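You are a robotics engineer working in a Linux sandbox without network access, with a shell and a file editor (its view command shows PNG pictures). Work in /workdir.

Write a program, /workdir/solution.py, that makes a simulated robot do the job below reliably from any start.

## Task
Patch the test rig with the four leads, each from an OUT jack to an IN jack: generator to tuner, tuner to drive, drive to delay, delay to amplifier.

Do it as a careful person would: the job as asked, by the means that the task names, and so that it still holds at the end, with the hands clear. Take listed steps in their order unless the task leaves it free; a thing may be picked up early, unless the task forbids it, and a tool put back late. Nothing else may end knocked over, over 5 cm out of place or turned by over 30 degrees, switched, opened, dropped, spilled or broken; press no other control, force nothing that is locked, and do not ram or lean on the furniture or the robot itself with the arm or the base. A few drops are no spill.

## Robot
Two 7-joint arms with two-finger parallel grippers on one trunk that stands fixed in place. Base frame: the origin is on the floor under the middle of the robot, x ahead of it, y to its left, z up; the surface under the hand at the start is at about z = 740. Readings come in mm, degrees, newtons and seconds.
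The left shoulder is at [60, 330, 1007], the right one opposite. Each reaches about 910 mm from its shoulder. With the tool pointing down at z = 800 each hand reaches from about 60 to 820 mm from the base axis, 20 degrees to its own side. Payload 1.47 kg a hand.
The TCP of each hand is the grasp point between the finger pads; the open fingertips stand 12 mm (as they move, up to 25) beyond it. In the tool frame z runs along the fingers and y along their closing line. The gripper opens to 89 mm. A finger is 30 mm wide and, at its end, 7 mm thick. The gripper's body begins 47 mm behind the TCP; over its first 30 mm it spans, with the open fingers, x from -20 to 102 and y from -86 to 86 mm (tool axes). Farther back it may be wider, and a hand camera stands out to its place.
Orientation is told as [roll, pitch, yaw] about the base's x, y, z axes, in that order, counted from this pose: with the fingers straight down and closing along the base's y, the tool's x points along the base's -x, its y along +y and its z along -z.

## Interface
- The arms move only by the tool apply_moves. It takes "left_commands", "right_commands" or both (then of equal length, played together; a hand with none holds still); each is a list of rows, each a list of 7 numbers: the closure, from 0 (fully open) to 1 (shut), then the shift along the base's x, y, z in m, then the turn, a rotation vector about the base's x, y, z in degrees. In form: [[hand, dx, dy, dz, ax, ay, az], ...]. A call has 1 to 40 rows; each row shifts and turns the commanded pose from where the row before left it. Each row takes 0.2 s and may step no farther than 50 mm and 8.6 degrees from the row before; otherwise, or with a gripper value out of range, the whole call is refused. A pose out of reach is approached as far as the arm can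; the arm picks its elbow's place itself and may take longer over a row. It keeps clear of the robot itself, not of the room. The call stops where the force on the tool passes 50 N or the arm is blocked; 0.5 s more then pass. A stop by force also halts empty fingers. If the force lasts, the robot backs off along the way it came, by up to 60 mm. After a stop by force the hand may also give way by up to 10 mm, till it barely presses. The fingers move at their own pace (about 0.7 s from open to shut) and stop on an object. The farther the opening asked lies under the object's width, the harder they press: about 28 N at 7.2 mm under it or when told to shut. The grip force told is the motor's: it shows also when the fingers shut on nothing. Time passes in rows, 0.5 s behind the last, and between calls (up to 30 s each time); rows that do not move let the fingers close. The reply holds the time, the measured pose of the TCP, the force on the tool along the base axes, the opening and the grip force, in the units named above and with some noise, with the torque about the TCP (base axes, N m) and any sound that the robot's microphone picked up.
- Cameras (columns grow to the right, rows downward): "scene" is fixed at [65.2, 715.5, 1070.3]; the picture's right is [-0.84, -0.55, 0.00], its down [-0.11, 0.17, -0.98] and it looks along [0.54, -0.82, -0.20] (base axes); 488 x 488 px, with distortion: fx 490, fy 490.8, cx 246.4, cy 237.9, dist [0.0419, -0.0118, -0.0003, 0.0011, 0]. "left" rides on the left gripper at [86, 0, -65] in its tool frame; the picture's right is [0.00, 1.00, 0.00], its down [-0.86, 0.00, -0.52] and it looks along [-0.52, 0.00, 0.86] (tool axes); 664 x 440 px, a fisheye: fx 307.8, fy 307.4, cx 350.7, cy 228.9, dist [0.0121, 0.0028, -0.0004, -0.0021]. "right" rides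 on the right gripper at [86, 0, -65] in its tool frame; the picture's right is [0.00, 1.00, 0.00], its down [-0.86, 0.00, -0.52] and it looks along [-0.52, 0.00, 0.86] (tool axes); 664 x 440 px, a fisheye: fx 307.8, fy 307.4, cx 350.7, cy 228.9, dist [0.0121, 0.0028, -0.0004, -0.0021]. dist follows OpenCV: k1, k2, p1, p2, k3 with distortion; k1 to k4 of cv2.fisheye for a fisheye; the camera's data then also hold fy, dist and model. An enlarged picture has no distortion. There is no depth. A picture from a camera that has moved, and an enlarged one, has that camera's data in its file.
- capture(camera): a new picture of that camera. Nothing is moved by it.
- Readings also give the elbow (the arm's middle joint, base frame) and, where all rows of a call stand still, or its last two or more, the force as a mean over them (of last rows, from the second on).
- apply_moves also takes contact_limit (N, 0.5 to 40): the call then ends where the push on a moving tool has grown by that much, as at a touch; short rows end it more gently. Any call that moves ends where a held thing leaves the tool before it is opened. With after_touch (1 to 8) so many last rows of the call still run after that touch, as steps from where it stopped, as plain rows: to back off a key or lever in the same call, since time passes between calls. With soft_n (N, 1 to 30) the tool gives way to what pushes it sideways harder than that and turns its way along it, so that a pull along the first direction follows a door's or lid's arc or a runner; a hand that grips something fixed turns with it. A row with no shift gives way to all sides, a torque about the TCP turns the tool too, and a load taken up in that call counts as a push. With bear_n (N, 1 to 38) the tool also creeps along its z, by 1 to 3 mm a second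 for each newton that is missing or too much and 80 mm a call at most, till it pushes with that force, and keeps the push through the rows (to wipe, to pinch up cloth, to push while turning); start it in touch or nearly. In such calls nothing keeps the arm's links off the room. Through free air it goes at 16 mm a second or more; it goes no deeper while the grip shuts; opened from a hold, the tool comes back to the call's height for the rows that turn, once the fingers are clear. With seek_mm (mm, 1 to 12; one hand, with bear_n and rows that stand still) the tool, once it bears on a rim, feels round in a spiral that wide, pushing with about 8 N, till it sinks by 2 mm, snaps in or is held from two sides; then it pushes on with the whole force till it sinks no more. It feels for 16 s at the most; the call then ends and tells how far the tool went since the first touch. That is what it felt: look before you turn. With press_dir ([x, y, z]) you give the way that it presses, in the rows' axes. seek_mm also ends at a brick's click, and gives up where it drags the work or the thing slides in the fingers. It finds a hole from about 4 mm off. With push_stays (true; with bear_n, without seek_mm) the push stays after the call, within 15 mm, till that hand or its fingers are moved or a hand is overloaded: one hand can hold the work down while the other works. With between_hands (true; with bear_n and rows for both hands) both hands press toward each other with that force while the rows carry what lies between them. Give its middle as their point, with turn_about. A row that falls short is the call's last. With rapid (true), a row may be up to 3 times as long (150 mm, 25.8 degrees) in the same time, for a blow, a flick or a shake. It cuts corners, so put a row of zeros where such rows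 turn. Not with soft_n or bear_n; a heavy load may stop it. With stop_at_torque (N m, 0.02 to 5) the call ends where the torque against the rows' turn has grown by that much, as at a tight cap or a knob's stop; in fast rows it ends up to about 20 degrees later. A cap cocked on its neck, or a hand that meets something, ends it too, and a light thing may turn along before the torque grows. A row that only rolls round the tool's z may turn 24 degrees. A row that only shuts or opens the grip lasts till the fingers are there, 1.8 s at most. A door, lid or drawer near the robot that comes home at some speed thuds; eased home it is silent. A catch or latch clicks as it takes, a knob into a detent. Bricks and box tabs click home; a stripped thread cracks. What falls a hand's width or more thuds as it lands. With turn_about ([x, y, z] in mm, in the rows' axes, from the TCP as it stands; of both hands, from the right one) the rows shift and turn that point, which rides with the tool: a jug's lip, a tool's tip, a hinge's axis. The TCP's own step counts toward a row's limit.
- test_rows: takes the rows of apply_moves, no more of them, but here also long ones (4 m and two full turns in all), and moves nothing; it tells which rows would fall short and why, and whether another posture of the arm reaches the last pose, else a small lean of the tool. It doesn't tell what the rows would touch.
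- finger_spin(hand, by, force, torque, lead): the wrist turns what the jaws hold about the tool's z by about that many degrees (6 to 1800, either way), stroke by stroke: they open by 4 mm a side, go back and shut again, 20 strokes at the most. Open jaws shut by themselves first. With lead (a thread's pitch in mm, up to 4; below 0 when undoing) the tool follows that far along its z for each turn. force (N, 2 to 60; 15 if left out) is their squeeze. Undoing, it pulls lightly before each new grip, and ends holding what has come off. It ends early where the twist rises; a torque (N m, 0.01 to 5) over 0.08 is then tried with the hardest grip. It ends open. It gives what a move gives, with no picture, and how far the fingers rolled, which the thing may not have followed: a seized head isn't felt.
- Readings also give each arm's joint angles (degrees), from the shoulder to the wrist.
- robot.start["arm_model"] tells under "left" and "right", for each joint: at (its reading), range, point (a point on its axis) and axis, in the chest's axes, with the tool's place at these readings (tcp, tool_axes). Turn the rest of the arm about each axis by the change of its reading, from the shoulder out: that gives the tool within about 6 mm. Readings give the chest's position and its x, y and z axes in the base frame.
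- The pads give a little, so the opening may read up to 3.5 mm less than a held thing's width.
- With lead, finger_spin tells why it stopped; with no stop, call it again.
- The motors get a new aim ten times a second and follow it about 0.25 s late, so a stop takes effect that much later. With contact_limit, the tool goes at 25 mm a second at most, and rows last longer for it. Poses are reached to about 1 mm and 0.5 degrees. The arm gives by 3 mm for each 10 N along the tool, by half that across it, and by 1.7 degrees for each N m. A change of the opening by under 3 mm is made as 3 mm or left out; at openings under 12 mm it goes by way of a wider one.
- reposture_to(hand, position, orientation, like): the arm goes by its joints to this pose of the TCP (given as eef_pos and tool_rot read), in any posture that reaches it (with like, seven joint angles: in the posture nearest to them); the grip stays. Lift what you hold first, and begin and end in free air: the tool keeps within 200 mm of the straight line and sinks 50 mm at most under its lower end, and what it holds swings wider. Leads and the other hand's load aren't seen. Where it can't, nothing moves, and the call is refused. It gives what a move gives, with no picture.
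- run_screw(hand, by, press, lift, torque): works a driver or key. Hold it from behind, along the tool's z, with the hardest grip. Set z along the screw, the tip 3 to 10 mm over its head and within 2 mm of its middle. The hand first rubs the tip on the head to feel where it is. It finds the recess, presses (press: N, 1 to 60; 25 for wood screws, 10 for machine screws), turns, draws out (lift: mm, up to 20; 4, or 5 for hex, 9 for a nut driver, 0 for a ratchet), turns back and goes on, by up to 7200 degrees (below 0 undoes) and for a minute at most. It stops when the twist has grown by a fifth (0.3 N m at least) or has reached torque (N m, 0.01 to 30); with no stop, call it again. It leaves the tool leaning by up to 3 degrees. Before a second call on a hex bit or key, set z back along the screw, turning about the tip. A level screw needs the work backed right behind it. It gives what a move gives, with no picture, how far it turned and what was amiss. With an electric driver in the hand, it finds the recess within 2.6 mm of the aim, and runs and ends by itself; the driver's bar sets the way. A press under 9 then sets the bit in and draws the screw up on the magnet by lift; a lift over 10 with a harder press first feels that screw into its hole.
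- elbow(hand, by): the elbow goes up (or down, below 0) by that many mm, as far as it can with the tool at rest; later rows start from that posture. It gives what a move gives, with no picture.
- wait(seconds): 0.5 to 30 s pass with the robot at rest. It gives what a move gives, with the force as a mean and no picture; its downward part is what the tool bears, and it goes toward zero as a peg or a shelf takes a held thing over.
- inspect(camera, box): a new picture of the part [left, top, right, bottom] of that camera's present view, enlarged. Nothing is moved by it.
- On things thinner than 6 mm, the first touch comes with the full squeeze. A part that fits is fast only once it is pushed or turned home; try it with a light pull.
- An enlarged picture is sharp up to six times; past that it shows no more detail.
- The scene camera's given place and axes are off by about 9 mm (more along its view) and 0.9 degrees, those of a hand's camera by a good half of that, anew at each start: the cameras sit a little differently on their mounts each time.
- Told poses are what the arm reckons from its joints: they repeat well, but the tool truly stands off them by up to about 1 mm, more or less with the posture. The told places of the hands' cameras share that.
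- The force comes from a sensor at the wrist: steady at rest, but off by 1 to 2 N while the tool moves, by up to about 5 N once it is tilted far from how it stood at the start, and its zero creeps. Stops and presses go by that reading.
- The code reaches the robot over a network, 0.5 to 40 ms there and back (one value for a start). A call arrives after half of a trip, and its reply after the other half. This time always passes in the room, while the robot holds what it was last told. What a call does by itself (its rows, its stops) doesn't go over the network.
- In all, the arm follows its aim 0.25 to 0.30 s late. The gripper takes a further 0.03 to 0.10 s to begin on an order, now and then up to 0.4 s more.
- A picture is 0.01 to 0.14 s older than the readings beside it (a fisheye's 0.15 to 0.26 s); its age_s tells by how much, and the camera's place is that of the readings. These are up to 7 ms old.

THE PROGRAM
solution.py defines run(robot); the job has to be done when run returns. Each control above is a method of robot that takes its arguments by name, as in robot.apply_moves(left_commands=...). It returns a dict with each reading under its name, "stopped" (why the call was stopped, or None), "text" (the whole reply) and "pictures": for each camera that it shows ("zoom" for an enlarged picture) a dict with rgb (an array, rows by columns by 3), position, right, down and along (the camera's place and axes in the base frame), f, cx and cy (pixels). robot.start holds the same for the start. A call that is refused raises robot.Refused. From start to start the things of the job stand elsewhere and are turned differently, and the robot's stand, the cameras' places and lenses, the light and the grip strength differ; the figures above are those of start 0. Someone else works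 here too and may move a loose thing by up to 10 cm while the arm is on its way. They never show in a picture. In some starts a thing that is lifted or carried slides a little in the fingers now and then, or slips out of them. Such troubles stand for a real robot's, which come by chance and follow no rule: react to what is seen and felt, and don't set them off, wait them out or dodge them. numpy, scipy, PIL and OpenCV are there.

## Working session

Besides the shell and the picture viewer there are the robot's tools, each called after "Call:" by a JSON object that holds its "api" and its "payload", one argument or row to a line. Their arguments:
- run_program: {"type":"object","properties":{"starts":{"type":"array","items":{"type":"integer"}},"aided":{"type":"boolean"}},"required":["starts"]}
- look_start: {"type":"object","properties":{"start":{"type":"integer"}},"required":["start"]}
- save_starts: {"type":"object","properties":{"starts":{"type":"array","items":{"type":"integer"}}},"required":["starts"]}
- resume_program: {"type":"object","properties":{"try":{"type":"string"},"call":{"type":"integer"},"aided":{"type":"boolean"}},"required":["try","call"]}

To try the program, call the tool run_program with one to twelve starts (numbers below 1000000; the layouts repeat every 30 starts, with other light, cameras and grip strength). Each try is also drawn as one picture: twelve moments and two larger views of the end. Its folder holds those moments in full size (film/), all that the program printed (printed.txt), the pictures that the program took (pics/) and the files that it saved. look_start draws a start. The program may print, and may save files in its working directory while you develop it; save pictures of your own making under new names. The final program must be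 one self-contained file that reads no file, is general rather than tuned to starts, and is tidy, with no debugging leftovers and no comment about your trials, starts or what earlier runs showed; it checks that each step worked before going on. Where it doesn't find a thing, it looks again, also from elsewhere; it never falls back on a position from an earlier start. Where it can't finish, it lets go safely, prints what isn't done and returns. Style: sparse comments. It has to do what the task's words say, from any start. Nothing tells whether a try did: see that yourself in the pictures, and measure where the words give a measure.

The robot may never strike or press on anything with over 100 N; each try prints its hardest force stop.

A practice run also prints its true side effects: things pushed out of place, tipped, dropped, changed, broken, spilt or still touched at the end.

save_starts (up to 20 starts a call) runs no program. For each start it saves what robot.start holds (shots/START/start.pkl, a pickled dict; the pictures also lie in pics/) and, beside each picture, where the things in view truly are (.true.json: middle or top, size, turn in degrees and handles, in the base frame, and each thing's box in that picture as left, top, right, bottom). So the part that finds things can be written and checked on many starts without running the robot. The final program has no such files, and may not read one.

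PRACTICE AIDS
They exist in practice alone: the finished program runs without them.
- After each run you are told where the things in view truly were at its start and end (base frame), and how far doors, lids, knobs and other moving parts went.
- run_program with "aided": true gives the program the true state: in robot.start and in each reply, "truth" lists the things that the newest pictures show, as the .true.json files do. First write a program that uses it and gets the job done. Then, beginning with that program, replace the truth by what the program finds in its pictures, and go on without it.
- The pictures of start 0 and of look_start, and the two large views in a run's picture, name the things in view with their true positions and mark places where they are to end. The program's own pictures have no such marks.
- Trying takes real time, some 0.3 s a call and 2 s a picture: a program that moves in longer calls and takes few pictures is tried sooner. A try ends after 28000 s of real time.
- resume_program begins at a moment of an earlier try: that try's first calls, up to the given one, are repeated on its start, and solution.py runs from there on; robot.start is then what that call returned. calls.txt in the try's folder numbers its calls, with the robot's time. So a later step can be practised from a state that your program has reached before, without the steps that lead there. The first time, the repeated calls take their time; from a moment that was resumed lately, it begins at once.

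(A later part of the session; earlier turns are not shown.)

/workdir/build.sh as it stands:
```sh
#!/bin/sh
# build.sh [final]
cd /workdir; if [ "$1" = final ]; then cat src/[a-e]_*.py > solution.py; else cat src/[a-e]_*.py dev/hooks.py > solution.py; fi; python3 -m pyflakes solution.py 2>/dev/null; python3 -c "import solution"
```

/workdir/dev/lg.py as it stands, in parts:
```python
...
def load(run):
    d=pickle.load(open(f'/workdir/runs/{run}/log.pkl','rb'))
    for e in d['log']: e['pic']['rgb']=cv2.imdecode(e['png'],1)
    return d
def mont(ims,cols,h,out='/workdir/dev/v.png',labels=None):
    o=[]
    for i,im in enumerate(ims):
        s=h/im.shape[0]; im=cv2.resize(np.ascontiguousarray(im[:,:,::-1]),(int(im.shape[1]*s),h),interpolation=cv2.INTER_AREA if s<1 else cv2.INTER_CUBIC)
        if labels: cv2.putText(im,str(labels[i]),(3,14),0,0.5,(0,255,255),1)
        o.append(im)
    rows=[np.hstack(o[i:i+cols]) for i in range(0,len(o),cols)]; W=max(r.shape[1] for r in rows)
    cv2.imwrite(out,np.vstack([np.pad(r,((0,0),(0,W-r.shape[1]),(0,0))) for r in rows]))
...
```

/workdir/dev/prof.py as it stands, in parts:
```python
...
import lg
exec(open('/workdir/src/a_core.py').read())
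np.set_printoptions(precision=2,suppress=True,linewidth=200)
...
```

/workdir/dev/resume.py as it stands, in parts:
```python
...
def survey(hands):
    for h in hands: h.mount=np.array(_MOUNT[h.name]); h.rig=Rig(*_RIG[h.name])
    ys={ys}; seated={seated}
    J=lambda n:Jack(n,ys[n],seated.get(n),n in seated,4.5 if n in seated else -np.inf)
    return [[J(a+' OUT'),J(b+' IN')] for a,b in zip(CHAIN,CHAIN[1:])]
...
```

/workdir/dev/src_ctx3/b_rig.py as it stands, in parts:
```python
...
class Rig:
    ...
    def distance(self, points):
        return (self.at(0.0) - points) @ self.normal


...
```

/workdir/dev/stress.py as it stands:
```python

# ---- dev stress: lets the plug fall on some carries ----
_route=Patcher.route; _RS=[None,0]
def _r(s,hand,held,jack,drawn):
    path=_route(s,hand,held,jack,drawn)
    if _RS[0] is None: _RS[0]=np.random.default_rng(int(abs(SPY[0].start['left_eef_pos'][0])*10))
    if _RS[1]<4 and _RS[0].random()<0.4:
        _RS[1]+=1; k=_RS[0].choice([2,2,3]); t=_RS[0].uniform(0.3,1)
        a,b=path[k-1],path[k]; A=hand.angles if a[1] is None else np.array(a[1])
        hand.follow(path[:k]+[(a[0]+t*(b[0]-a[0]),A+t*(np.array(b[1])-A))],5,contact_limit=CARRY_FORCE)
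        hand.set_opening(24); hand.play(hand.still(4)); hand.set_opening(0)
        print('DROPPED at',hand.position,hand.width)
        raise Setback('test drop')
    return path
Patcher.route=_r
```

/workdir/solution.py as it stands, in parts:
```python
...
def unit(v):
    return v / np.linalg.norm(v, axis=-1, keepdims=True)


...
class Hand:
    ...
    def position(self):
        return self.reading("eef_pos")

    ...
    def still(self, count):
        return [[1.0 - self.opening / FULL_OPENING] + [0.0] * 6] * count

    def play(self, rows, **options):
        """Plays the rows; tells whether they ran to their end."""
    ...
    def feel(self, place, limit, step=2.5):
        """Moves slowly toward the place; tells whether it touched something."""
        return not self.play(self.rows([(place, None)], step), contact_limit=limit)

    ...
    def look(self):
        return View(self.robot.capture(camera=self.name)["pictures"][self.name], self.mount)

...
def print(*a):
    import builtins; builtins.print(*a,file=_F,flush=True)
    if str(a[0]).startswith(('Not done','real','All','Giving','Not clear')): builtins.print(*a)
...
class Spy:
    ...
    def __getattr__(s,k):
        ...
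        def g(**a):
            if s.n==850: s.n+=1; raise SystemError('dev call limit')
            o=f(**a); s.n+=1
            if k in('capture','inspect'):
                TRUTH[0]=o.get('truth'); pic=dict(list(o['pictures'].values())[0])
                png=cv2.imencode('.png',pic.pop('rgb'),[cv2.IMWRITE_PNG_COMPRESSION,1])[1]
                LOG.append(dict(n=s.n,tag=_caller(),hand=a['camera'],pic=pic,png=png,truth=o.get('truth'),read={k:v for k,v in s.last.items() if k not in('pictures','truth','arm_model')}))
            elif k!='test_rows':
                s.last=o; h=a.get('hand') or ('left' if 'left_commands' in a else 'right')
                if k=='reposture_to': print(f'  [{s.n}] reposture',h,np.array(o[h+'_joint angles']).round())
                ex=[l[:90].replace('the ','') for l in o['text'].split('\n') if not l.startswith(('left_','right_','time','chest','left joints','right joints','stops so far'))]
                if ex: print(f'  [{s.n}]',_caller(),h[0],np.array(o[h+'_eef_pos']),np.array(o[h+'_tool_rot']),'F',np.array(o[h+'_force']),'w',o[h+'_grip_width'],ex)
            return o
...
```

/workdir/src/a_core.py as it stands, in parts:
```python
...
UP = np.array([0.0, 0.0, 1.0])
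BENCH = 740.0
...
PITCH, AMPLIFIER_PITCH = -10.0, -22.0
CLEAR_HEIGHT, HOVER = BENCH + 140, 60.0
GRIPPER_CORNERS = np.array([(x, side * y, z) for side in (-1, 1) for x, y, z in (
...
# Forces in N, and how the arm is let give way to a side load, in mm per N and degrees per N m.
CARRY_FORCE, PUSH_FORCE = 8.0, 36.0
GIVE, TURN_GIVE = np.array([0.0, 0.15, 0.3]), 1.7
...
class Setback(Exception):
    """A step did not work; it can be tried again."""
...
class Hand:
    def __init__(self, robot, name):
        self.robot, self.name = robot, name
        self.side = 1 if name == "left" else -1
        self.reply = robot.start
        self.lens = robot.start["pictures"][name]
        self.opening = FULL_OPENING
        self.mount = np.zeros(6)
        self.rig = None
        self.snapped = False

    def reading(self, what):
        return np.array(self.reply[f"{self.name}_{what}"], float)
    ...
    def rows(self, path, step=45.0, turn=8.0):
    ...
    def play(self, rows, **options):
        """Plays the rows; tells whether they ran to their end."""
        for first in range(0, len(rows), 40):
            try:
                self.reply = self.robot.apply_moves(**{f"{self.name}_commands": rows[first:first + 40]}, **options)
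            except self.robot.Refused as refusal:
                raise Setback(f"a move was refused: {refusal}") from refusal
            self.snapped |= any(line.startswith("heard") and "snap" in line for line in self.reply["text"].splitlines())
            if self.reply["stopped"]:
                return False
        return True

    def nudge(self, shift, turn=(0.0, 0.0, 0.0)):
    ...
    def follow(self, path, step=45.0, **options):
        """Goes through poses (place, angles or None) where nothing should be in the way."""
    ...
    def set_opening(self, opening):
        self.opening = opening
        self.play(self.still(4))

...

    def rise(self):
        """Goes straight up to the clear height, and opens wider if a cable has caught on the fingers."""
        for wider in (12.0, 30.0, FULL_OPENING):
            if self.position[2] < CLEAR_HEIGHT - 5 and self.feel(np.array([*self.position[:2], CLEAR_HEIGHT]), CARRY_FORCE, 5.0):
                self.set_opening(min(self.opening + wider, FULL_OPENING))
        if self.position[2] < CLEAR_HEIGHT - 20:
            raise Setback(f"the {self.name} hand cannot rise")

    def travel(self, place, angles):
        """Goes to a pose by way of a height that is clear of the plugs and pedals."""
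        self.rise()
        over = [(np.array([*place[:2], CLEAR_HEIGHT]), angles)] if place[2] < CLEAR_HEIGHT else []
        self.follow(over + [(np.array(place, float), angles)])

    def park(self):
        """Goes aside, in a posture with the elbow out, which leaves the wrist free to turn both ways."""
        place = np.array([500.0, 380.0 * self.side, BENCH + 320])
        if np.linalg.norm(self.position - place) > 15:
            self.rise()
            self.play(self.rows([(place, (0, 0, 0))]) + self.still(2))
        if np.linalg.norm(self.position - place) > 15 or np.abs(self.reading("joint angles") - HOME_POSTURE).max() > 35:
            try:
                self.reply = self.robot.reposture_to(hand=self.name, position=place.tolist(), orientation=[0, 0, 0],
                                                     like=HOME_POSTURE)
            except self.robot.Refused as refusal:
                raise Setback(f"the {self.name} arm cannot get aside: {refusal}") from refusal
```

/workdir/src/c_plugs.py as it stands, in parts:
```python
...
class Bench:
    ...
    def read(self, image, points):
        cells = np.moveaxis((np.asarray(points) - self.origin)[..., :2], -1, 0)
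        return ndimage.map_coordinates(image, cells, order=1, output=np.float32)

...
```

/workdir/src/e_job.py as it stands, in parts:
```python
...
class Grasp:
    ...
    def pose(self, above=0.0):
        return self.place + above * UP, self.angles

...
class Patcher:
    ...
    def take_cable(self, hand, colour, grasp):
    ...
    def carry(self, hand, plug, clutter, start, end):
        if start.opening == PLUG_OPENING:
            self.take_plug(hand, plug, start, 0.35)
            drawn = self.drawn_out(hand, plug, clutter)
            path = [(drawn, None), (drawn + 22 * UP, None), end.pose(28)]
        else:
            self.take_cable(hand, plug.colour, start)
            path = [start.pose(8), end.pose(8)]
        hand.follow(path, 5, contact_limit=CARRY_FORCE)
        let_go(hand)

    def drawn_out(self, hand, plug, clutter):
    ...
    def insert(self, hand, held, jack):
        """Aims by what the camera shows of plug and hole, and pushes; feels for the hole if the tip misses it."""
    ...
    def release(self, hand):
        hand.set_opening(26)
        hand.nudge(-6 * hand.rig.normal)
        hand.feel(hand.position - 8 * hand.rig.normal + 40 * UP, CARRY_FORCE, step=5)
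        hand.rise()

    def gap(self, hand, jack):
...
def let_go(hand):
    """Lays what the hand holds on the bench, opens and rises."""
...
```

```bash
cd /workdir && cat src/b_rig.py src/c_plugs.py src/d_held.py
```

```text
def edge_index(profiles, sigma):
    """Where each row rises most steeply, to a fraction of a sample, and how steeply."""
    slope = ndimage.gaussian_filter1d(profiles, sigma, axis=1, order=1, mode="nearest")
    rows, best = np.arange(len(slope)), slope[:, 1:-1].argmax(1) + 1
    before, peak, after = slope[rows, best - 1], slope[rows, best], slope[rows, best + 1]
    return best + np.clip(0.5 * (before - after) / (before - 2 * peak + after - 1e-9), -1, 1), peak


def finger_corner(view, side):
    """The pixel of the outer corner of a fingertip that stands dark against the bench."""
    grey = cv2.GaussianBlur(view.rgb.max(2).astype(np.float32), (0, 0), 1.2)
    _, dark = cv2.threshold((40 * np.log(grey + 10)).astype(np.uint8), 0, 1, cv2.THRESH_BINARY_INV + cv2.THRESH_OTSU)
    mm = view.f[0] / 110
    count, labels, stats, _ = cv2.connectedComponentsWithStats(cv2.morphologyEx(dark, cv2.MORPH_OPEN, disc(0.7 * mm)))
    if count < 2:
        return None
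    best = 1 + stats[1:, cv2.CC_STAT_AREA].argmax()
    finger, top = labels == best, stats[best, cv2.CC_STAT_TOP]
    if not 12 < top < len(grey) - 8 * mm:
        return None
    end = np.flatnonzero(finger[top + 8])
    rows = np.arange(int(top + 1.5 * mm), int(top + 7 * mm))
    outer = np.array([np.flatnonzero(finger[v])[0 if side < 0 else -1] if finger[v].any() else 0 for v in rows])
    if not 3.5 * mm < len(end) < 10 * mm or outer.min() < 12 or outer.max() > grey.shape[1] - 12:
        return None
    columns = np.arange(int(end.mean() - 1.5 * mm), int(end.mean() + 1.5 * mm))
    v = top - 10 + np.median(edge_index(-grey[top - 10:top + 10, columns].T, 1.5)[0])
    across = outer[:, None] + side * (np.arange(20) - 10)
    edge = outer + side * (edge_index(grey[rows[:, None], across], 1.5)[0] - 10)
    line = least_squares(lambda x: x[0] + x[1] * (rows - v) - edge, [edge[0], 0.6 * side], loss="cauchy", f_scale=0.5)
    return np.array([line.x[0], v]) if 0.4 < side * line.x[1] < 0.9 else None


def ring_score(patch, mm):
    """High where a dark spot of a hole's size has a brighter ring all round; mm is pixels per mm."""
    image = np.log(patch + 15)
    dy, dx = np.mgrid[-int(6 * mm):int(6 * mm) + 1, -int(6 * mm):int(6 * mm) + 1] / mm
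    band = (np.hypot(dx, dy) > 4.2) & (np.hypot(dx, dy) < 5.6)
    sectors = [band & (np.cos(np.arctan2(dy, dx) - k * np.pi / 4) > 0.92) for k in range(8)]
    ring = np.min([cv2.filter2D(image, -1, (s / s.sum()).astype(np.float32)) for s in sectors], 0)
    return cv2.GaussianBlur(ring - cv2.dilate(image, disc(1.9 * mm)), (0, 0), 0.5 * mm)


def fit_hole(view, centre, normal, most=0.15):
    """Fits a circle to the hole's rim in the plane through centre; gives its middle, or None."""
    grey, across = view.rgb.astype(np.float32).mean(2), np.cross(UP, normal)
    angles = np.linspace(0, 2 * np.pi, 72, endpoint=False)
    spokes = np.cos(angles)[:, None] * across + np.sin(angles)[:, None] * UP
    radius = HOLE_RADIUS
    for _ in range(3):
        radii = np.arange(0.5 * radius, 1.45 * radius, 0.04)
        profiles = view.sample(grey, centre + spokes[:, None] * radii[:, None])
        rim = radii[0] + 0.04 * edge_index(np.log(profiles + 15), 3)[0]
        fit = least_squares(lambda x: x[0] * np.cos(angles) + x[1] * np.sin(angles) + x[2] - rim,
                            [0, 0, radius], loss="cauchy", f_scale=0.1)
        centre, radius = centre + fit.x[0] * across + fit.x[1] * UP, fit.x[2]
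        if not 2.6 < radius < 4.5:
            return None
    return centre if np.median(np.abs(fit.fun)) < most else None


def find_holes(view, face_x):
    """The jacks in the picture, as points at a jack's height."""
    normal = np.array([1.0, 0.0, 0.0])
    ys, zs = np.meshgrid(view.position[1] + np.arange(-220, 220, 0.5), BENCH + JACK_HEIGHT + np.arange(-30, 30, 0.5))
    grid = np.stack([np.full_like(ys, face_x), ys, zs], -1)
    score = ring_score(view.sample(view.rgb.astype(np.float32).mean(2), grid), 2)
    score *= ndimage.binary_erosion(view.shows(grid), iterations=13)
    peaks = grid[(score == ndimage.maximum_filter(score, 21)) & (score > 0.2)]
    holes = [fit_hole(view, peak, normal) for peak in peaks]
    return [view.hit(view.project(h), (BENCH + JACK_HEIGHT) * UP, UP) for h in holes if h is not None]


@dataclass
class Rig:
    """The line of the jacks, as one hand sees it."""
    x: float
    slope: float
    z: float

    @property
    def normal(self):
        return unit(np.array([1.0, -self.slope, 0.0]))

    @property
    def yaw(self):
        return -np.degrees(np.arctan(self.slope))

    def at(self, y):
        return np.array([self.x + self.slope * y, y, self.z])

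    def distance(self, points):
        return (self.at(0.0) - points) @ self.normal


def group_by_y(sightings, gap=14.0):
    groups = []
    for sighting in sorted(sightings, key=lambda s: s[1][1]):
        if groups and sighting[1][1] - groups[-1][-1][1][1] < gap:
            groups[-1].append(sighting)
        else:
            groups.append([sighting])
    return groups


def calibrate(hand, corners, sightings):
    """Solves for the camera's mount and the line of the jacks from fingertips and jacks seen."""
    groups = group_by_y(sightings)
    seen = [(k, view.picture, view.project(hole)) for k, group in enumerate(groups) for view, hole in group]

    def errors(x):
        mount, rig, ys = x[:6], Rig(x[6], x[7] / 100, x[8]), x[9:]
        out = [mount[:3] / 8, mount[3:] / 0.4, [x[7] / 0.15, (rig.z - BENCH - JACK_HEIGHT) / 3]]
        for picture, pixel, side in corners:
            view, corner = View(picture, mount), FINGER_CORNER * [1, side, 1]
            out.append((view.project(corner) - pixel) * view.mm_per_pixel(corner) / 0.1)
        for k, picture, pixel in seen:
            view, jack = View(picture, mount), rig.at(ys[k])
            out.append((view.project(jack) - pixel) * view.mm_per_pixel(jack) / 0.2)
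        return np.concatenate(out)

    first = [*hand.mount, np.median([s[1][0] for s in sightings]), 0, BENCH + JACK_HEIGHT, *[g[0][1][1] for g in groups]]
    x = least_squares(errors, first, loss="soft_l1").x
    hand.mount, hand.rig = x[:6], Rig(x[6], x[7] / 100, x[8])


def see_fingers(hand):
    """Finds the fingertips in the hand's own camera, which fixes where that camera sits."""
    hand.opening = FULL_OPENING
    for place, pitch in (([350, 200, 120], 5), ([300, 120, 140], 12), ([330, 280, 150], 8), ([480, 200, 260], -50)):
        hand.move([place[0], place[1] * hand.side, BENCH + place[2]], (0, pitch, 0))
        corners = []
        for side in (-1, 1):
            view = hand.zoom(hand.position + hand.axes @ (FINGER_CORNER * [1, side, 1]), 55)
            in_tool = hand.nominal_picture(np.zeros(3), np.eye(3))
            picture = dict(view.picture, **{key: in_tool[key] for key in ("position", "right", "down", "along")})
            corners.append((picture, finger_corner(view, side), side))
        if all(pixel is not None for _, pixel, _ in corners):
            fit = least_squares(lambda t: np.concatenate([
                View(picture, np.r_[t, 0, 0, 0]).project(FINGER_CORNER * [1, side, 1]) - pixel
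                for picture, pixel, side in corners]), np.zeros(3))
            if np.abs(fit.fun).max() < 30 and np.linalg.norm(fit.x) < 30:
                hand.mount = np.r_[fit.x, 0, 0, 0]
                return corners
    raise Setback(f"the {hand.name} camera did not find its fingertips")


def sweep_rig(hand, shift):
    """Pictures of the rig's front from a few places; gives (view, jack) pairs."""
    views = []
    for x, y, z in ((480, 130, 215), (560, 0, 140), (560, 120, 150), (560, 240, 140)):
        place = np.array([x + shift[0], (y + shift[1]) * hand.side, BENCH + z + shift[2]])
        hand.move(place, (0, -35, 0))
        views.append(hand.zoom(place + 100 * hand.axes @ CAMERA_AXES[:, 2] + hand.axes @ CAMERA_PLACE, 165))
    rough = [hole[0] for view in views for hole in find_holes(view, views[1].position[0] + 250)]
    if len(rough) < 3:
        return []
    face_x = np.median(rough)
    return [(view, hole) for view in views for hole in find_holes(view, face_x) if abs(hole[0] - face_x) < 25]


def read_face(view, jack, normal):
    """The paint round a jack and the width of the word above it."""
    rgb, across = view.rgb.astype(np.float32), np.cross(UP, normal)
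    spots = np.array([[(y, z) for y in (-11, -9.5, 9.5, 11)] for z in (-4, -2, 0, 2, 4)], float)
    paint = np.median(view.sample(rgb, jack + spots[..., :1] * across + spots[..., 1:] * UP).reshape(-1, 3), 0)
    ys, zs = np.meshgrid(np.arange(-13, 13, 0.25), np.arange(11, 17, 0.25))
    ink = np.abs(view.sample(rgb, jack + ys[..., None] * across + zs[..., None] * UP) - paint).sum(2)
    columns = np.flatnonzero((ink > 0.55 * np.percentile(ink, 97)).mean(0) > 0.12)
    return paint, 0.25 * np.ptp(columns) if len(columns) else 0.0


def name_jacks(found):
    """From (y, paint, word width) of each jack to {(device, "IN" or "OUT"): y}."""
    jacks = {}
    for y, paint, word in found:
        red, _, blue = paint / paint.sum()
        partner = [w for other, _, w in found if abs(abs(other - y) - JACK_PITCH) < 5]
        way = "OUT" if word > (partner[0] if partner else 18.0) else "IN"
        if not partner:
            device = "generator" if way == "OUT" else "amplifier"
        else:
            device = "tuner" if red > 0.5 else "drive" if blue > 0.45 else "delay"
        if (device, way) in jacks:
            return {}
        jacks[device, way] = y
    return jacks


def survey(hands):
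    """Calibrates both cameras and gives the four links as pairs of jacks' y: (OUT, IN)."""
    corners, sightings = {}, {hand: [] for hand in hands}
    for shift in ((0, 0, 0), (10, 60, 25), (-40, 130, 10), (20, -30, 50)):
        for hand in hands:
            if hand not in corners:
                corners[hand] = see_fingers(hand)
            sightings[hand] += sweep_rig(hand, shift)
            hand.park()
        everything = []
        for hand in hands:
            if len(sightings[hand]) >= 5:
                calibrate(hand, corners[hand], sightings[hand])
                for old, hole in sightings[hand]:
                    view = View(old.picture, hand.mount)
                    jack = view.hit(old.project(hole), hand.rig.at(0.0), hand.rig.normal)
                    if abs(jack[2] - hand.rig.z) < 2:
                        everything.append((view, jack, hand.rig.normal))
        found = []
        for group in group_by_y(everything):
            squarest = min(group, key=lambda s: abs(s[0].position[1] - s[1][1]) + 0.3 * (s[0].position[2] - s[1][2]))
            found.append((np.median([s[1][1] for s in group]), *read_face(*squarest)))
        jacks = name_jacks(found)
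        wanted = [((a, "OUT"), (b, "IN")) for a, b in zip(CHAIN, CHAIN[1:])]
        if all(hand.rig for hand in hands) and all(end in jacks for link in wanted for end in link):
            return [[Jack(" ".join(end), jacks[end]) for end in link] for link in wanted]
    raise Setback("the jacks were not all found")


@dataclass(eq=False)
class Jack:
    """Colour is that of the plug in it; gap_limit the widest gap that may be read if that plug is home."""
    name: str
    y: float
    colour: str = None
    home: bool = False
    gap_limit: float = -np.inf


@dataclass(eq=False)
class Plug:
    colour: str
    centre: np.ndarray
    direction: np.ndarray

    @property
    def yaw(self):
        return np.degrees(np.arctan2(self.direction[1], self.direction[0]))

    @property
    def across(self):
        return unit(np.cross(UP, self.direction))

    def at(self, along, across=0.0):
        return self.centre + np.multiply.outer(along, self.direction) + np.multiply.outer(across, self.across)

    def moved(self, x):
        """Shifted along, across and up by x[:3] and turned to the side and up by x[3:], about the grasp."""
        up = np.cross(self.direction, self.across)
        grasp = self.at(GRASP_AT + x[0], x[1]) + x[2] * up
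        direction = unit(self.direction + np.tan(np.radians(x[3])) * self.across + np.tan(np.radians(x[4])) * up)
        return Plug(self.colour, grasp - GRASP_AT * direction, direction)

    def outline(self, eye):
        """The barrel's sides, front rim and rear rim as strokes, running clockwise as the eye sees them."""
        side = unit(np.cross(eye - self.centre, self.direction))
        top = np.cross(self.direction, side)
        along, arc = np.linspace(-24, 1, 14), np.radians(np.linspace(-65, 65, 14))[:, None]
        rim = np.cos(arc) * top - np.sin(arc) * side
        return np.array([self.at(along) + PLUG_RADIUS * side, self.at(BARREL_FRONT) + PLUG_RADIUS * rim,
                         self.at(along[::-1]) - PLUG_RADIUS * side, self.at(BARREL_REAR) + CONE_RADIUS * rim[::-1]])


def tint(rgb, colour=None):
    """How strongly each pixel shows a lead's colour, or any colour, from 0 to 1."""
    hue, saturation, value = cv2.split(cv2.cvtColor(rgb.astype(np.float32), cv2.COLOR_RGB2HSV))
    middle, spread, full = COLOURS.get(colour, (0, 999, 0.65))
    strength = np.clip(2 * saturation / full * value / (value + 6) - 0.65, 0, 1)
    return strength * np.clip(2.5 - 2 * np.abs(wrap(hue - middle)) / spread, 0, 1)


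def fit_plug(views, guess, spread, reach=4.0):
    """Fits the barrel's outline to its colour's edges. Spread is how far each of the five
    freedoms of Plug.moved may be off. Gives the plug and the share of each stroke that fits."""
    images = [tint(cv2.GaussianBlur(view.rgb, (0, 0), 1.0), guess.colour) for view in views]
    x = np.zeros(5)
    for search in (reach, reach / 2, 1.5, 1.0):
        steps, edges = np.arange(-search, search + 0.01, 0.1), []
        for view, image in zip(views, images):
            mm = view.mm_per_pixel(guess.centre)
            pixels = view.project(guess.moved(x).outline(view.position))
            normals = unit(np.gradient(pixels, axis=1)[..., ::-1] * [1, -1]).reshape(-1, 2) / mm
            lines = pixels.reshape(-1, 1, 2) + normals[:, None] * steps[:, None]
            index, slope = edge_index(-cv2.remap(image, lines.astype(np.float32), None, cv2.INTER_LINEAR), 2)
            edges.append((view, lines[:, 0] + 0.1 * index[:, None] * normals, normals * mm * mm, slope > 0.025))

        def misses(x):
            return np.concatenate([
                np.where(clear, ((view.project(guess.moved(x).outline(view.position)).reshape(-1, 2) - found) * normals).sum(1), 9)
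                for view, found, normals, clear in edges])

        scale = 0.15 * search
        x = least_squares(lambda x: np.r_[np.sign(misses(x)) * np.sqrt(np.log1p((misses(x) / scale) ** 2)), x / spread],
                          x, diff_step=1e-3, x_scale=spread, max_nfev=15).x
    return guess.moved(x), (np.abs(misses(x)) < 0.5).reshape(len(views), 4, -1).mean(2)


class Bench:
    """One picture laid flat on the bench at the height of a lying plug, a millimetre to a cell."""

    def __init__(self, view, rig):
        self.view, self.rig = view, rig
        self.origin = np.array([230.0, view.position[1] - 400, BENCH + PLUG_RADIUS])
        cells = self.origin + np.dstack([*np.indices((480, 800)), np.zeros((480, 800))])
        self.seen = view.shows(cells) & (rig.distance(cells) > BOARD_DEPTH)
        self.rgb = view.sample(cv2.GaussianBlur(view.rgb, (0, 0), 0.3 / view.mm_per_pixel(cells[240, 400]) + 0.01), cells)
        self.tints = {colour: tint(self.rgb, colour) * self.seen for colour in COLOURS}

    def read(self, image, points):
        cells = np.moveaxis((np.asarray(points) - self.origin)[..., :2], -1, 0)
        return ndimage.map_coordinates(image, cells, order=1, output=np.float32)

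    def plugs(self, colour):
        """The loose plugs of a colour with their scores, best first."""
        own = self.tints[colour]
        value = self.rgb.max(2).astype(np.float32)
        dark = np.clip(2.2 - 3 * value / (cv2.medianBlur(self.rgb.max(2), 41) + 1.0), 0, 1)
        cells = 2 * np.argwhere(cv2.blur(own, (11, 11))[::2, ::2] > 0.6)
        if not len(cells):
            return []
        middles = self.origin + np.c_[cells, np.zeros(len(cells))]
        parts = [(own, 1.0, range(-23, 2, 4), (-5, -4, 4, 5)), (own, -0.4, range(-23, 2, 6), (-10, 10)),
                 (own, -0.3, (7, 12, 17), (-3, 0, 3)), (own, -0.2, (-35, -33), (-4, 0, 4)),
                 (own, 0.25, (-42, -45, -48), (0,)), (dark, 0.25, (-35, -33), (-1, 1)), (dark, -0.15, (5, 7), (-4, 0, 4))]
        yaws = np.arange(-180, 180, 5.0)
        scores = np.zeros((len(yaws), len(middles)))
        for row, yaw in zip(scores, yaws):
            model = Plug(colour, -GRASP_AT * heading(yaw), heading(yaw))
            for image, weight, along, across in parts:
                spots = model.at(*np.reshape(np.meshgrid(along, across), (2, -1)))
                row += weight * self.read(image, middles[:, None] + spots).mean(1)
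        found = []
        while scores.max() > 0.65 and len(found) < 4:
            k, i = np.unravel_index(scores.argmax(), scores.shape)
            plug = Plug(colour, middles[i] - GRASP_AT * heading(yaws[k]), heading(yaws[k]))
            found.append((plug, scores[k, i]))
            offsets = middles - middles[i]
            scores[:, (np.abs(offsets @ plug.direction) < 26) & (np.abs(offsets @ plug.across) < 11)] = 0
        return found

    def cable(self, plug):
        """Points on the cable behind a plug, 4 mm apart. Where it is covered, it is sought farther on."""
        points, yaw, turns = [plug.at(PLUG_TAIL)], plug.yaw + 180, np.arange(-30, 31, 3)
        while len(points) < 50:
            ways = np.array([heading(yaw + turn) for turn in turns])
            ahead = self.read(self.tints[plug.colour], points[-1] + ways[:, None] * np.arange(4, 32)[:, None])
            near, far = ahead[:, :11].mean(1), ahead[:, 11:].mean(1)
            support = near if near.max() > 0.3 else far
            if support.max() < 0.2 or np.linalg.norm(points[-1] - plug.at(GRASP_AT)) < min(4 * len(points), 40):
                break
            yaw += np.average(turns, weights=support ** 6)
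            points.append(points[-1] + 4 * heading(yaw))
        return np.array(points)

    def clutter(self, plug, others):
        """Points of all that lies or hangs near the plug, its own cable aside. Those of plugs are the higher ones."""
        cells = 2 * np.argwhere((tint(self.rgb) * self.seen)[::2, ::2] > 0.5)
        points = self.origin + np.c_[cells, np.zeros(len(cells))]
        foreign = sum(self.tints[c] for c in COLOURS if c != plug.colour)[tuple(cells.T)] > 0.5
        own = ((cdist(points, plug.at(np.arange(-34, PLUG_TIP, 2.0))).min(1) < 11)
               | (cdist(points, self.cable(plug)).min(1) < 6.5))
        along = np.arange(PLUG_TAIL, PLUG_TIP, 2.0)
        girth = np.where((along > BARREL_REAR) & (along < PLUG_SHOULDER), PLUG_RADIUS + 3, 3)
        bodies = [other.at(along, side * girth) + PLUG_RADIUS * UP for other in others for side in (-1, 1)
                  if other.colour != plug.colour or np.linalg.norm(other.centre - plug.centre) > 12]
        points = np.concatenate([points[foreign | ~own], *bodies])
        return points[np.linalg.norm(points - plug.centre, axis=1) < 230]


def room(clutter, point, yaw, half_length=FINGER_HALF_WIDTH + 2):
    """How far to either side of a stretch on the bench nothing lies."""
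    offsets = clutter - point
    beside = np.abs(offsets @ heading(yaw)) < half_length
    return np.abs(offsets[beside] @ heading(yaw + 90)).min(initial=40.0)


def held_outline():
    """Strokes of a plug's edges as seen from behind and above: along, across and up in mm."""
    def arc(along, radius, span=60):
        angles = np.radians(np.linspace(-span, span, 10))
        return np.c_[np.full(10, along), radius * np.sin(angles), radius * np.cos(angles)]

    def sides(first, last):
        return [np.linspace([first[0], side * first[1], 0], [last[0], side * last[1], 0], 10) for side in (-1, 1)]

    return np.array([arc(PLUG_TAIL, CABLE_RADIUS), arc(BARREL_REAR, CONE_RADIUS), arc(BARREL_FRONT, PLUG_RADIUS),
                     arc(PLUG_SHOULDER, PLUG_RADIUS), arc(PLUG_TIP - 1, 2.6, 50),
                     *sides((-37, 3.0), (-31, 3.7)), *sides((-29, 5.2), (-26, 6.6)),
                     *sides((22, PIN_RADIUS), (35, PIN_RADIUS))])


def match_outline(view, guess, spread):
    """Searches for the pose near the guess whose outline lies best on edges; gives it with its score."""
    mm = view.mm_per_pixel(guess.centre)
    frame = np.array([guess.direction, guess.across, np.cross(guess.direction, guess.across)])
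    model = held_outline() - [GRASP_AT, 0, 0]

    def drawn(poses):
        turns = Rotation.from_euler("yz", poses[:, [4, 3]] * [-1, 1], degrees=True).as_matrix()
        return view.project(guess.at(GRASP_AT) + (model.reshape(-1, 3) @ turns.transpose(0, 2, 1) + poses[:, None, :3]) @ frame)

    pixels = drawn(np.zeros((1, 5)))
    normals = unit(np.gradient(pixels.reshape(len(model), -1, 2), axis=1).reshape(-1, 2)[:, ::-1] * [-1, 1])
    bins = np.round(np.arctan2(normals[:, 1], normals[:, 0]) * 8 / np.pi).astype(int) % 8
    shifts = mm * ((drawn(np.eye(5)) - pixels) * normals).sum(2)
    image = cv2.GaussianBlur(np.log(view.rgb.astype(np.float32) + 20), (0, 0), 0.15 / mm)
    dv, du = np.gradient(image, mm, axis=(0, 1))
    slopes = [np.linalg.norm(du * np.cos(a) + dv * np.sin(a), axis=2) for a in np.arange(8) * np.pi / 8]
    edges = [(slope / (slope + 0.6)).astype(np.float32) for slope in slopes]
    random = np.random.default_rng(0)
    poses = random.normal(size=(int(1500 * spread[4]) + 2000, 5)) * spread
    for blur, keep in ((0.45, 400), (0.35, 150), (0.25, 60), (0.15, 30), (0.1, 20), (0.07, 10)):
        maps = np.array([cv2.GaussianBlur(edge, (0, 0), blur / mm) for edge in edges])
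        u, v = np.moveaxis(np.clip(drawn(poses).round().astype(int), 0, np.array(image.shape[1::-1]) - 1), -1, 0)
        scores = maps[bins, v, u].mean(1) - 0.004 * ((poses / spread) ** 2).sum(1)
        best = poses[np.argsort(-scores)[:keep]]
        steps = np.linalg.inv(5 * shifts @ shifts.T / len(bins) / blur ** 2 + np.diag(9 / spread ** 2))
        poses = np.r_[best, np.repeat(best, 3000 // keep, 0) + random.multivariate_normal(np.zeros(5), steps, 3000 // keep * keep)]
    return guess.moved(best.mean(0)), scores.max()


def see_held(hand, held, view):
    """How the plug really sits in the fingers, in the tool frame."""
    place, axes = hand.position, hand.axes
    guess = Plug(held.colour, place + axes @ held.centre, axes @ held.direction)
    (firm, firm_score), (slid, slid_score) = (match_outline(view, guess, spread) for spread in (HELD, SLIPPED))
    if hand.width < 10 or max(firm_score, slid_score) < 0.36:
        raise Setback(f"the {held.colour} plug does not sit right in the fingers")
    plug = slid if slid_score > firm_score + 0.06 else firm
    return Plug(held.colour, axes.T @ (plug.centre - place), axes.T @ plug.direction)
```

```bash
cd /workdir && mkdir -p dev/src_ctx4 && cp src/*.py dev/src_ctx4/ && cat > dev/exp_unhook.py <<'EOF'

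def _exp(robot):
    hands=[Hand(robot,'right'),Hand(robot,'left')]; survey(hands); h=hands[1]; h.opening=h.width if h.width>16 else 0
    def show(l,pic=True):
        print(l,h.position,h.angles,'F',h.load[0],'w',h.width)
        if pic: h.look()
    show('start')
    for i in range(10):
        h.play(h.still(3)); F=h.load[0]*[1,1,0]
        if np.linalg.norm(F)>1.0:
            p=h.position+20*unit(F); p[0]=min(p[0],625)
            h.feel(p,8,5.0); show('yield',True)
        t=h.feel(np.array([*h.position[:2],1000]),4,5.0); show('rise %s'%t)
        if not t: break
_run=_exp
EOF
python3 dev/resume.py 030_start74 261; cat dev/exp_unhook.py >> solution.py; cat dev/lg.py
```

```text
{'tuner IN': 'red', 'generator OUT': 'red', 'tuner OUT': 'yellow'}
import pickle, cv2, numpy as np, sys
def load(run):
    d=pickle.load(open(f'/workdir/runs/{run}/log.pkl','rb'))
    for e in d['log']: e['pic']['rgb']=cv2.imdecode(e['png'],1)
    return d
def mont(ims,cols,h,out='/workdir/dev/v.png',labels=None):
    o=[]
    for i,im in enumerate(ims):
        s=h/im.shape[0]; im=cv2.resize(np.ascontiguousarray(im[:,:,::-1]),(int(im.shape[1]*s),h),interpolation=cv2.INTER_AREA if s<1 else cv2.INTER_CUBIC)
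        if labels: cv2.putText(im,str(labels[i]),(3,14),0,0.5,(0,255,255),1)
        o.append(im)
    rows=[np.hstack(o[i:i+cols]) for i in range(0,len(o),cols)]; W=max(r.shape[1] for r in rows)
    cv2.imwrite(out,np.vstack([np.pad(r,((0,0),(0,W-r.shape[1]),(0,0))) for r in rows]))
if __name__=='__main__':
    # lg.py run tags cols h [slice]
    d=load(sys.argv[1]); E=[e for e in d['log'] if e['tag'] in sys.argv[2].split(',')]
    if len(sys.argv)>5: E=eval('E['+sys.argv[5]+']')
    mont([e['pic']['rgb'] for e in E],int(sys.argv[3]),int(sys.argv[4]),labels=[f"{e['n']} {e['tag']}" for e in E])
```

Call:
{"api": "resume_program", "payload": {
  "try": "030_start74",
  "call": 261
}}

```text
start 74: the program ran to its end; ended at 458 s after 9 calls; force stops 0; side effects: none; picture: runs/033_start74/film.png
truly, at the start (base frame, mm): red patch lead middle [485.0, 157.0, 745.0]; red plug middle [596.0, 216.0, 747.0], turned -79.0 degrees; red plug middle [606.0, 145.0, 747.0], turned -79.0 degrees; yellow patch lead middle [505.0, 65.0, 744.0]; yellow plug middle [629.0, 66.0, 747.0], turned -104.0 degrees; yellow plug middle [610.0, -1.0, 747.0], turned -106.0 degrees; green patch lead middle [465.0, -73.0, 743.0]; green plug middle [587.0, -58.0, 747.0], turned -99.0 degrees; green plug middle [576.0, -127.0, 747.0], turned -99.0 degrees; purple patch lead middle [479.0, -203.0, 743.0]; purple plug middle [600.0, -181.0, 747.0], turned -96.0 degrees; purple plug middle [593.0, -251.0, 747.0], turned -96.0 degrees; cedar brace middle [520.0, 341.0, 745.0], turned 0.0 degrees
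truly, at the end (base frame, mm): red patch lead middle [587.0, 114.0, 764.0]; red plug middle [692.0, 220.0, 788.0], turned -89.0 degrees; red plug middle [692.0, 22.0, 788.0], turned -90.0 degrees; yellow patch lead middle [566.0, 36.0, 761.0]; yellow plug middle [647.0, 16.0, 748.0], turned 75.0 degrees; yellow plug middle [692.0, -17.0, 788.0], turned 89.0 degrees; green patch lead middle [465.0, -73.0, 743.0]; green plug middle [587.0, -58.0, 747.0], turned -99.0 degrees; green plug middle [576.0, -127.0, 747.0], turned -99.0 degrees; purple patch lead middle [497.0, -173.0, 743.0]; purple plug middle [630.0, -147.0, 747.0], turned -93.0 degrees; purple plug middle [594.0, -251.0, 747.0], turned -107.0 degrees; cedar brace middle [520.0, 341.0, 745.0], turned 0.0 degrees; cedar brace middle [600.0, 341.0, 745.0], turned 0.0 degrees; cedar brace middle [520.0, 383.0, 745.0], turned 0.0 degrees; cedar brace middle [600.0, 383.0, 745.0], turned 0.0 degrees
real 11 calls 6
```

Call:
{"api": "resume_program", "payload": {
  "try": "030_start83",
  "call": 548
}}

```text
start 83: the program ran to its end; ended at 975 s after 9 calls; force stops 0; side effects: none; picture: runs/034_start83/film.png
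truly, at the start (base frame, mm): red patch lead middle [415.0, 277.0, 743.0]; red plug middle [532.0, 316.0, 747.0], turned -88.0 degrees; red plug middle [535.0, 246.0, 747.0], turned -88.0 degrees; yellow patch lead middle [471.0, 103.0, 746.0]; yellow plug middle [580.0, 167.0, 747.0], turned -78.0 degrees; yellow plug middle [591.0, 97.0, 747.0], turned -73.0 degrees; green patch lead middle [487.0, 9.0, 744.0]; green plug middle [604.0, 29.0, 747.0], turned -98.0 degrees; green plug middle [605.0, -35.0, 747.0], turned -95.0 degrees; purple patch lead middle [507.0, -137.0, 743.0]; purple plug middle [619.0, -86.0, 747.0], turned -82.0 degrees; purple plug middle [629.0, -155.0, 747.0], turned -82.0 degrees
truly, at the end (base frame, mm): red patch lead middle [585.0, 222.0, 767.0]; red plug middle [692.0, 320.0, 788.0], turned -90.0 degrees; red plug middle [692.0, 122.0, 788.0], turned -90.0 degrees; yellow patch lead middle [578.0, 154.0, 768.0]; yellow plug middle [692.0, 230.0, 788.0], turned -89.0 degrees; yellow plug middle [692.0, 83.0, 788.0], turned -91.0 degrees; green patch lead middle [500.0, 89.0, 743.0]; green plug middle [619.0, 131.0, 747.0], turned -96.0 degrees; green plug middle [601.0, -21.0, 747.0], turned -128.0 degrees; purple patch lead middle [577.0, -65.0, 765.0]; purple plug middle [692.0, -26.0, 788.0], turned -90.0 degrees; purple plug middle [692.0, -108.0, 788.0], turned -90.0 degrees; cedar brace middle [520.0, 441.0, 745.0], turned 0.0 degrees; cedar brace middle [600.0, 441.0, 745.0], turned 0.0 degrees; cedar brace middle [520.0, 483.0, 745.0], turned 0.0 degrees; cedar brace middle [600.0, 483.0, 745.0], turned 0.0 degrees
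real 11 calls 6
```

Call:
{"api": "resume_program", "payload": {
  "try": "030_start72",
  "call": 561
}}

```text
start 72: the program ran to its end; ended at 1013 s after 9 calls; force stops 0; side effects: none; picture: runs/035_start72/film.png
truly, at the start (base frame, mm): red patch lead middle [391.0, 101.0, 743.0]; red plug middle [511.0, 129.0, 747.0], turned -93.0 degrees; red plug middle [507.0, 60.0, 747.0], turned -93.0 degrees; yellow patch lead middle [517.0, 111.0, 745.0]; yellow plug middle [638.0, 128.0, 747.0], turned -97.0 degrees; yellow plug middle [630.0, 58.0, 747.0], turned -97.0 degrees; green patch lead middle [522.0, -72.0, 743.0]; green plug middle [642.0, -42.0, 747.0], turned -92.0 degrees; green plug middle [639.0, -112.0, 747.0], turned -92.0 degrees; purple patch lead middle [451.0, -174.0, 743.0]; purple plug middle [569.0, -211.0, 747.0], turned -124.0 degrees; purple plug middle [530.0, -269.0, 747.0], turned -124.0 degrees; cedar brace middle [520.0, 341.0, 745.0], turned 0.0 degrees; cedar brace middle [520.0, 383.0, 745.0], turned 0.0 degrees; cedar brace middle [600.0, 341.0, 745.0], turned 0.0 degrees; cedar brace middle [600.0, 383.0, 745.0], turned 0.0 degrees
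truly, at the end (base frame, mm): red patch lead middle [586.0, 126.0, 765.0]; red plug middle [692.0, 220.0, 788.0], turned -90.0 degrees; red plug middle [692.0, 22.0, 788.0], turned -90.0 degrees; yellow patch lead middle [578.0, 55.0, 770.0]; yellow plug middle [692.0, 130.0, 788.0], turned -89.0 degrees; yellow plug middle [692.0, -18.0, 788.0], turned -90.0 degrees; green patch lead middle [508.0, -33.0, 743.0]; green plug middle [608.0, 39.0, 747.0], turned -81.0 degrees; green plug middle [638.0, -109.0, 747.0], turned -113.0 degrees; purple patch lead middle [577.0, -166.0, 765.0]; purple plug middle [692.0, -126.0, 788.0], turned -90.0 degrees; purple plug middle [692.0, -208.0, 788.0], turned -90.0 degrees; cedar brace middle [600.0, 341.0, 745.0], turned 0.0 degrees; cedar brace middle [520.0, 341.0, 745.0], turned 0.0 degrees; cedar brace middle [600.0, 383.0, 745.0], turned 0.0 degrees; cedar brace middle [520.0, 383.0, 745.0], turned 0.0 degrees
real 11 calls 6
```

```bash
cd /workdir && for r in 033_start74 034_start83 035_start72; do echo == $r; cut -c1-170 runs/$r/trace.txt; done; python3 - <<'EOF'
import sys; sys.path.insert(0,'dev')
from lg import *
ims=[];lab=[]
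for r in ('033_start74','034_start83','035_start72'):
    E=load(r)['log'][:3]
    ims+=[e['pic']['rgb'][100:440,120:580] for e in E]; lab+=[f"{r} {e['n']}" for e in E]
mont(ims,3,340,labels=lab)
EOF
```

```text
== 033_start74
start [484.6  51.2 873.8] [  0.2  -0.6 -33.2] F [ 6.8 -4.  -2.9] w 39.6
yield [499.   41.9 873.2] [  0.3   0.  -32.9] F [ 0.1 -0.3 -0.2] w 39.6
rise False [ 498.9   41.5 1001.6] [  0.3   0.  -32.9] F [ 0.2 -0.1 -0.2] w 39.6
real 11 calls 6
== 034_start83
start [530.1 149.3 838.7] [  0.   -0.7 -17.8] F [ 5.  -0.6 -2. ] w 40.2
yield [549.1 146.3 838.9] [ -0.1  -0.5 -17.8] F [-0.7 -1.2 -0.4] w 40.2
rise False [ 549.   146.6 1000.8] [ -0.1  -0.6 -17.8] F [-0.5 -0.8 -0.3] w 40.2
real 11 calls 6
== 035_start72
start [545.5  42.4 855. ] [ 0.2 -0.8 -7.5] F [ 3.1  0.6 -0.1] w 39.3
yield [563.   46.1 855.4] [ 0.1 -0.5 -7.6] F [-0.4 -0.4  1.6] w 39.6
rise False [ 563.    46.5 1000.4] [ 0.1 -0.6 -7.6] F [-0.2 -0.2  1.6] w 39.6
real 11 calls 6
```

View /workdir/dev/v.png

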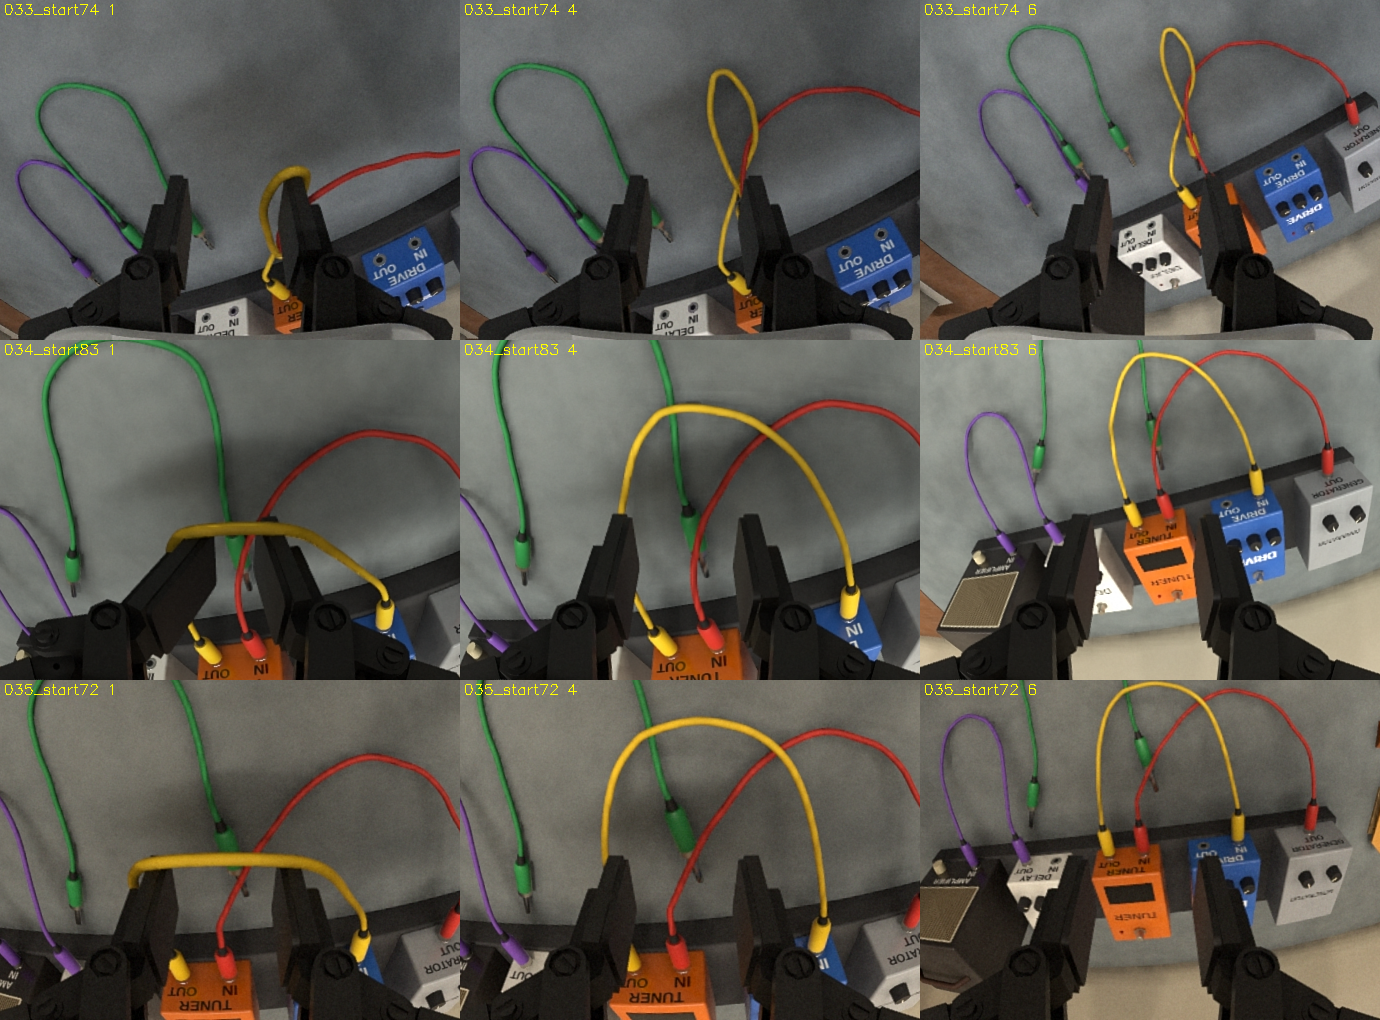

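```bash
cd /workdir && python3 - <<'EOF'
import re
p='src/a_core.py'; s=open(p).read()
s=s.replace("CLEAR_HEIGHT, HOVER = BENCH + 140, 60.0","CLEAR_HEIGHT, FREE_HEIGHT, HOVER = BENCH + 140, BENCH + 260, 60.0")
s=s.replace("CARRY_FORCE, PUSH_FORCE = 8.0, 36.0","SNAG_FORCE, CARRY_FORCE, PUSH_FORCE = 5.0, 8.0, 36.0")
s=s.replace("        self.snapped = False\n\n    def reading","        self.snapped = self.tangled = False\n\n    def reading")
s=s.replace('''            if self.reply["stopped"]:
                return False
''','''            if self.reply["stopped"]:
                self.tangled |= "passed its limit" in self.reply["stopped"]
                return False
''')
a=s.index("    def rise(self):"); b=s.index("    def travel(self")
s=s[:a]+'''    def slacken(self):
        """Follows the pull of a taut cable, so that it drops off the fingers."""
        self.play(self.still(3))
        pull = self.load[0] * [1, 1, 0]
        if np.linalg.norm(pull) > 2.5:
            place = self.position + 20 * unit(pull)
            if self.rig is None or self.rig.distance(place) > min(60, self.rig.distance(self.position)):
                self.feel(place, CARRY_FORCE, 5.0)

    def rise(self):
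        """Feels straight up; farther, and giving way, where a cable may be clinging to the fingers."""
        for _ in range(8):
            if self.tangled:
                self.slacken()
            place = np.array([*self.position[:2], FREE_HEIGHT if self.tangled else CLEAR_HEIGHT])
            self.tangled = self.position[2] < place[2] - 5 and self.feel(place, SNAG_FORCE, 5.0)
            if not self.tangled:
                return
        raise Setback(f"the {self.name} hand is caught on something")

'''+s[b:]
s=s.replace('''            self.play(self.rows([(place, (0, 0, 0))]) + self.still(2))
''','''            self.play(self.rows([(place, (0, 0, 0))]) + self.still(2))
            if self.tangled:
                raise Setback(f"the {self.name} hand is caught on something")
''')
open(p,'w').write(s)
p='src/e_job.py'; s=open(p).read()
s=s.replace('''            path = [(drawn, None), (drawn + 22 * UP, None), end.pose(28)]
        else:
            self.take_cable(hand, plug.colour, start)
            path = [start.pose(8), end.pose(8)]
        hand.follow(path, 5, contact_limit=CARRY_FORCE)
        let_go(hand)
''','''            hand.follow([(drawn, None), (drawn + 22 * UP, None), end.pose(28)], 5, contact_limit=CARRY_FORCE)
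        else:
            self.take_cable(hand, plug.colour, start)
            hand.follow([start.pose(8), end.pose(8)], 5, contact_limit=SNAG_FORCE)
        let_go(hand)
''')
s=s.replace('''        hand.set_opening(26)
        hand.feel(hand.position + 25 * UP, CARRY_FORCE, step=5)
        hand.set_opening(40)
    hand.rise()
''','''        hand.set_opening(26)
        hand.tangled = True
    hand.rise()
''')
open(p,'w').write(s)
EOF
grep -n "stopped" runs/030_start74/trace.txt | head -3 | cut -c1-250; grep -rn "passed its limit" runs/030_start74/calls.txt | head -3 | cut -c1-250; python3 - <<'EOF'
import pickle
d=pickle.load(open('/workdir/runs/030_start74/log.pkl','rb'))
print({e['read'].get('stopped') for e in d['log']})
EOF
sed -n 255,266p runs/030_start74/calls.txt | cut -c1-220
```

```text
6:  [41] grip r [593.    2.8 767.2] [  0.  -10.2 -16.3] F [-0.1 -0.3  0. ] w 19.4 ['stopped in row 25 (right hand): force on tool changed by as much as was asked; the']
13:  [64] grip l [590.7 142.6 767.5] [  0. -10.  22.] F [ 0.  -0.1  0.5] w 19.4 ['stopped in row 26 (left hand): force on tool changed by as much as was asked; ']
16:  [72] insert l [646.5  21.6 806.9] [  0.2 -10.3   0.1] F [-0.3 -0.2 -0.5] w 14.0 ['stopped in row 8 (left hand): force on tool changed by as much as was asked; c']
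{None}
255 433.2 s apply_moves
256 436.8 s apply_moves
257 438.0 s apply_moves
258 440.4 s apply_moves
259 442.2 s apply_moves
260 443.8 s apply_moves
261 448.0 s apply_moves
262 450.4 s apply_moves
263 451.7 s apply_moves
264 454.3 s apply_moves
265 455.4 s apply_moves
266 457.0 s reposture_to
```

```bash
cd /workdir && grep -h "did not get to" runs/0[23]*/trace.txt | sed 's/\[[^]]*\]//' | cut -c1-260 | sed 's/row [0-9]*/row N/; s/at [0-9]* N/at X N/' | sort | uniq -c | sort -rn | head
```

```text
     28 Trying again: the left hand did not get to : stopped in row N (left hand): the force on the tool passed its limit at X N (the readings are from after the stop); the commanded pose is now the measured one
      8 Trying again: the left hand did not get to : stopped in row N (left hand): the force on the tool changed by as much as was asked; the commanded pose now lies on the row's line, as far along as the tool got
      1 Trying again: the left hand did not get to : out of reach
```

```bash
cd /workdir && ./build.sh; sed -i 's/s.n==850/s.n==1100/' solution.py; cat dev/stress.py >> solution.py
```

```text
(no output)
```

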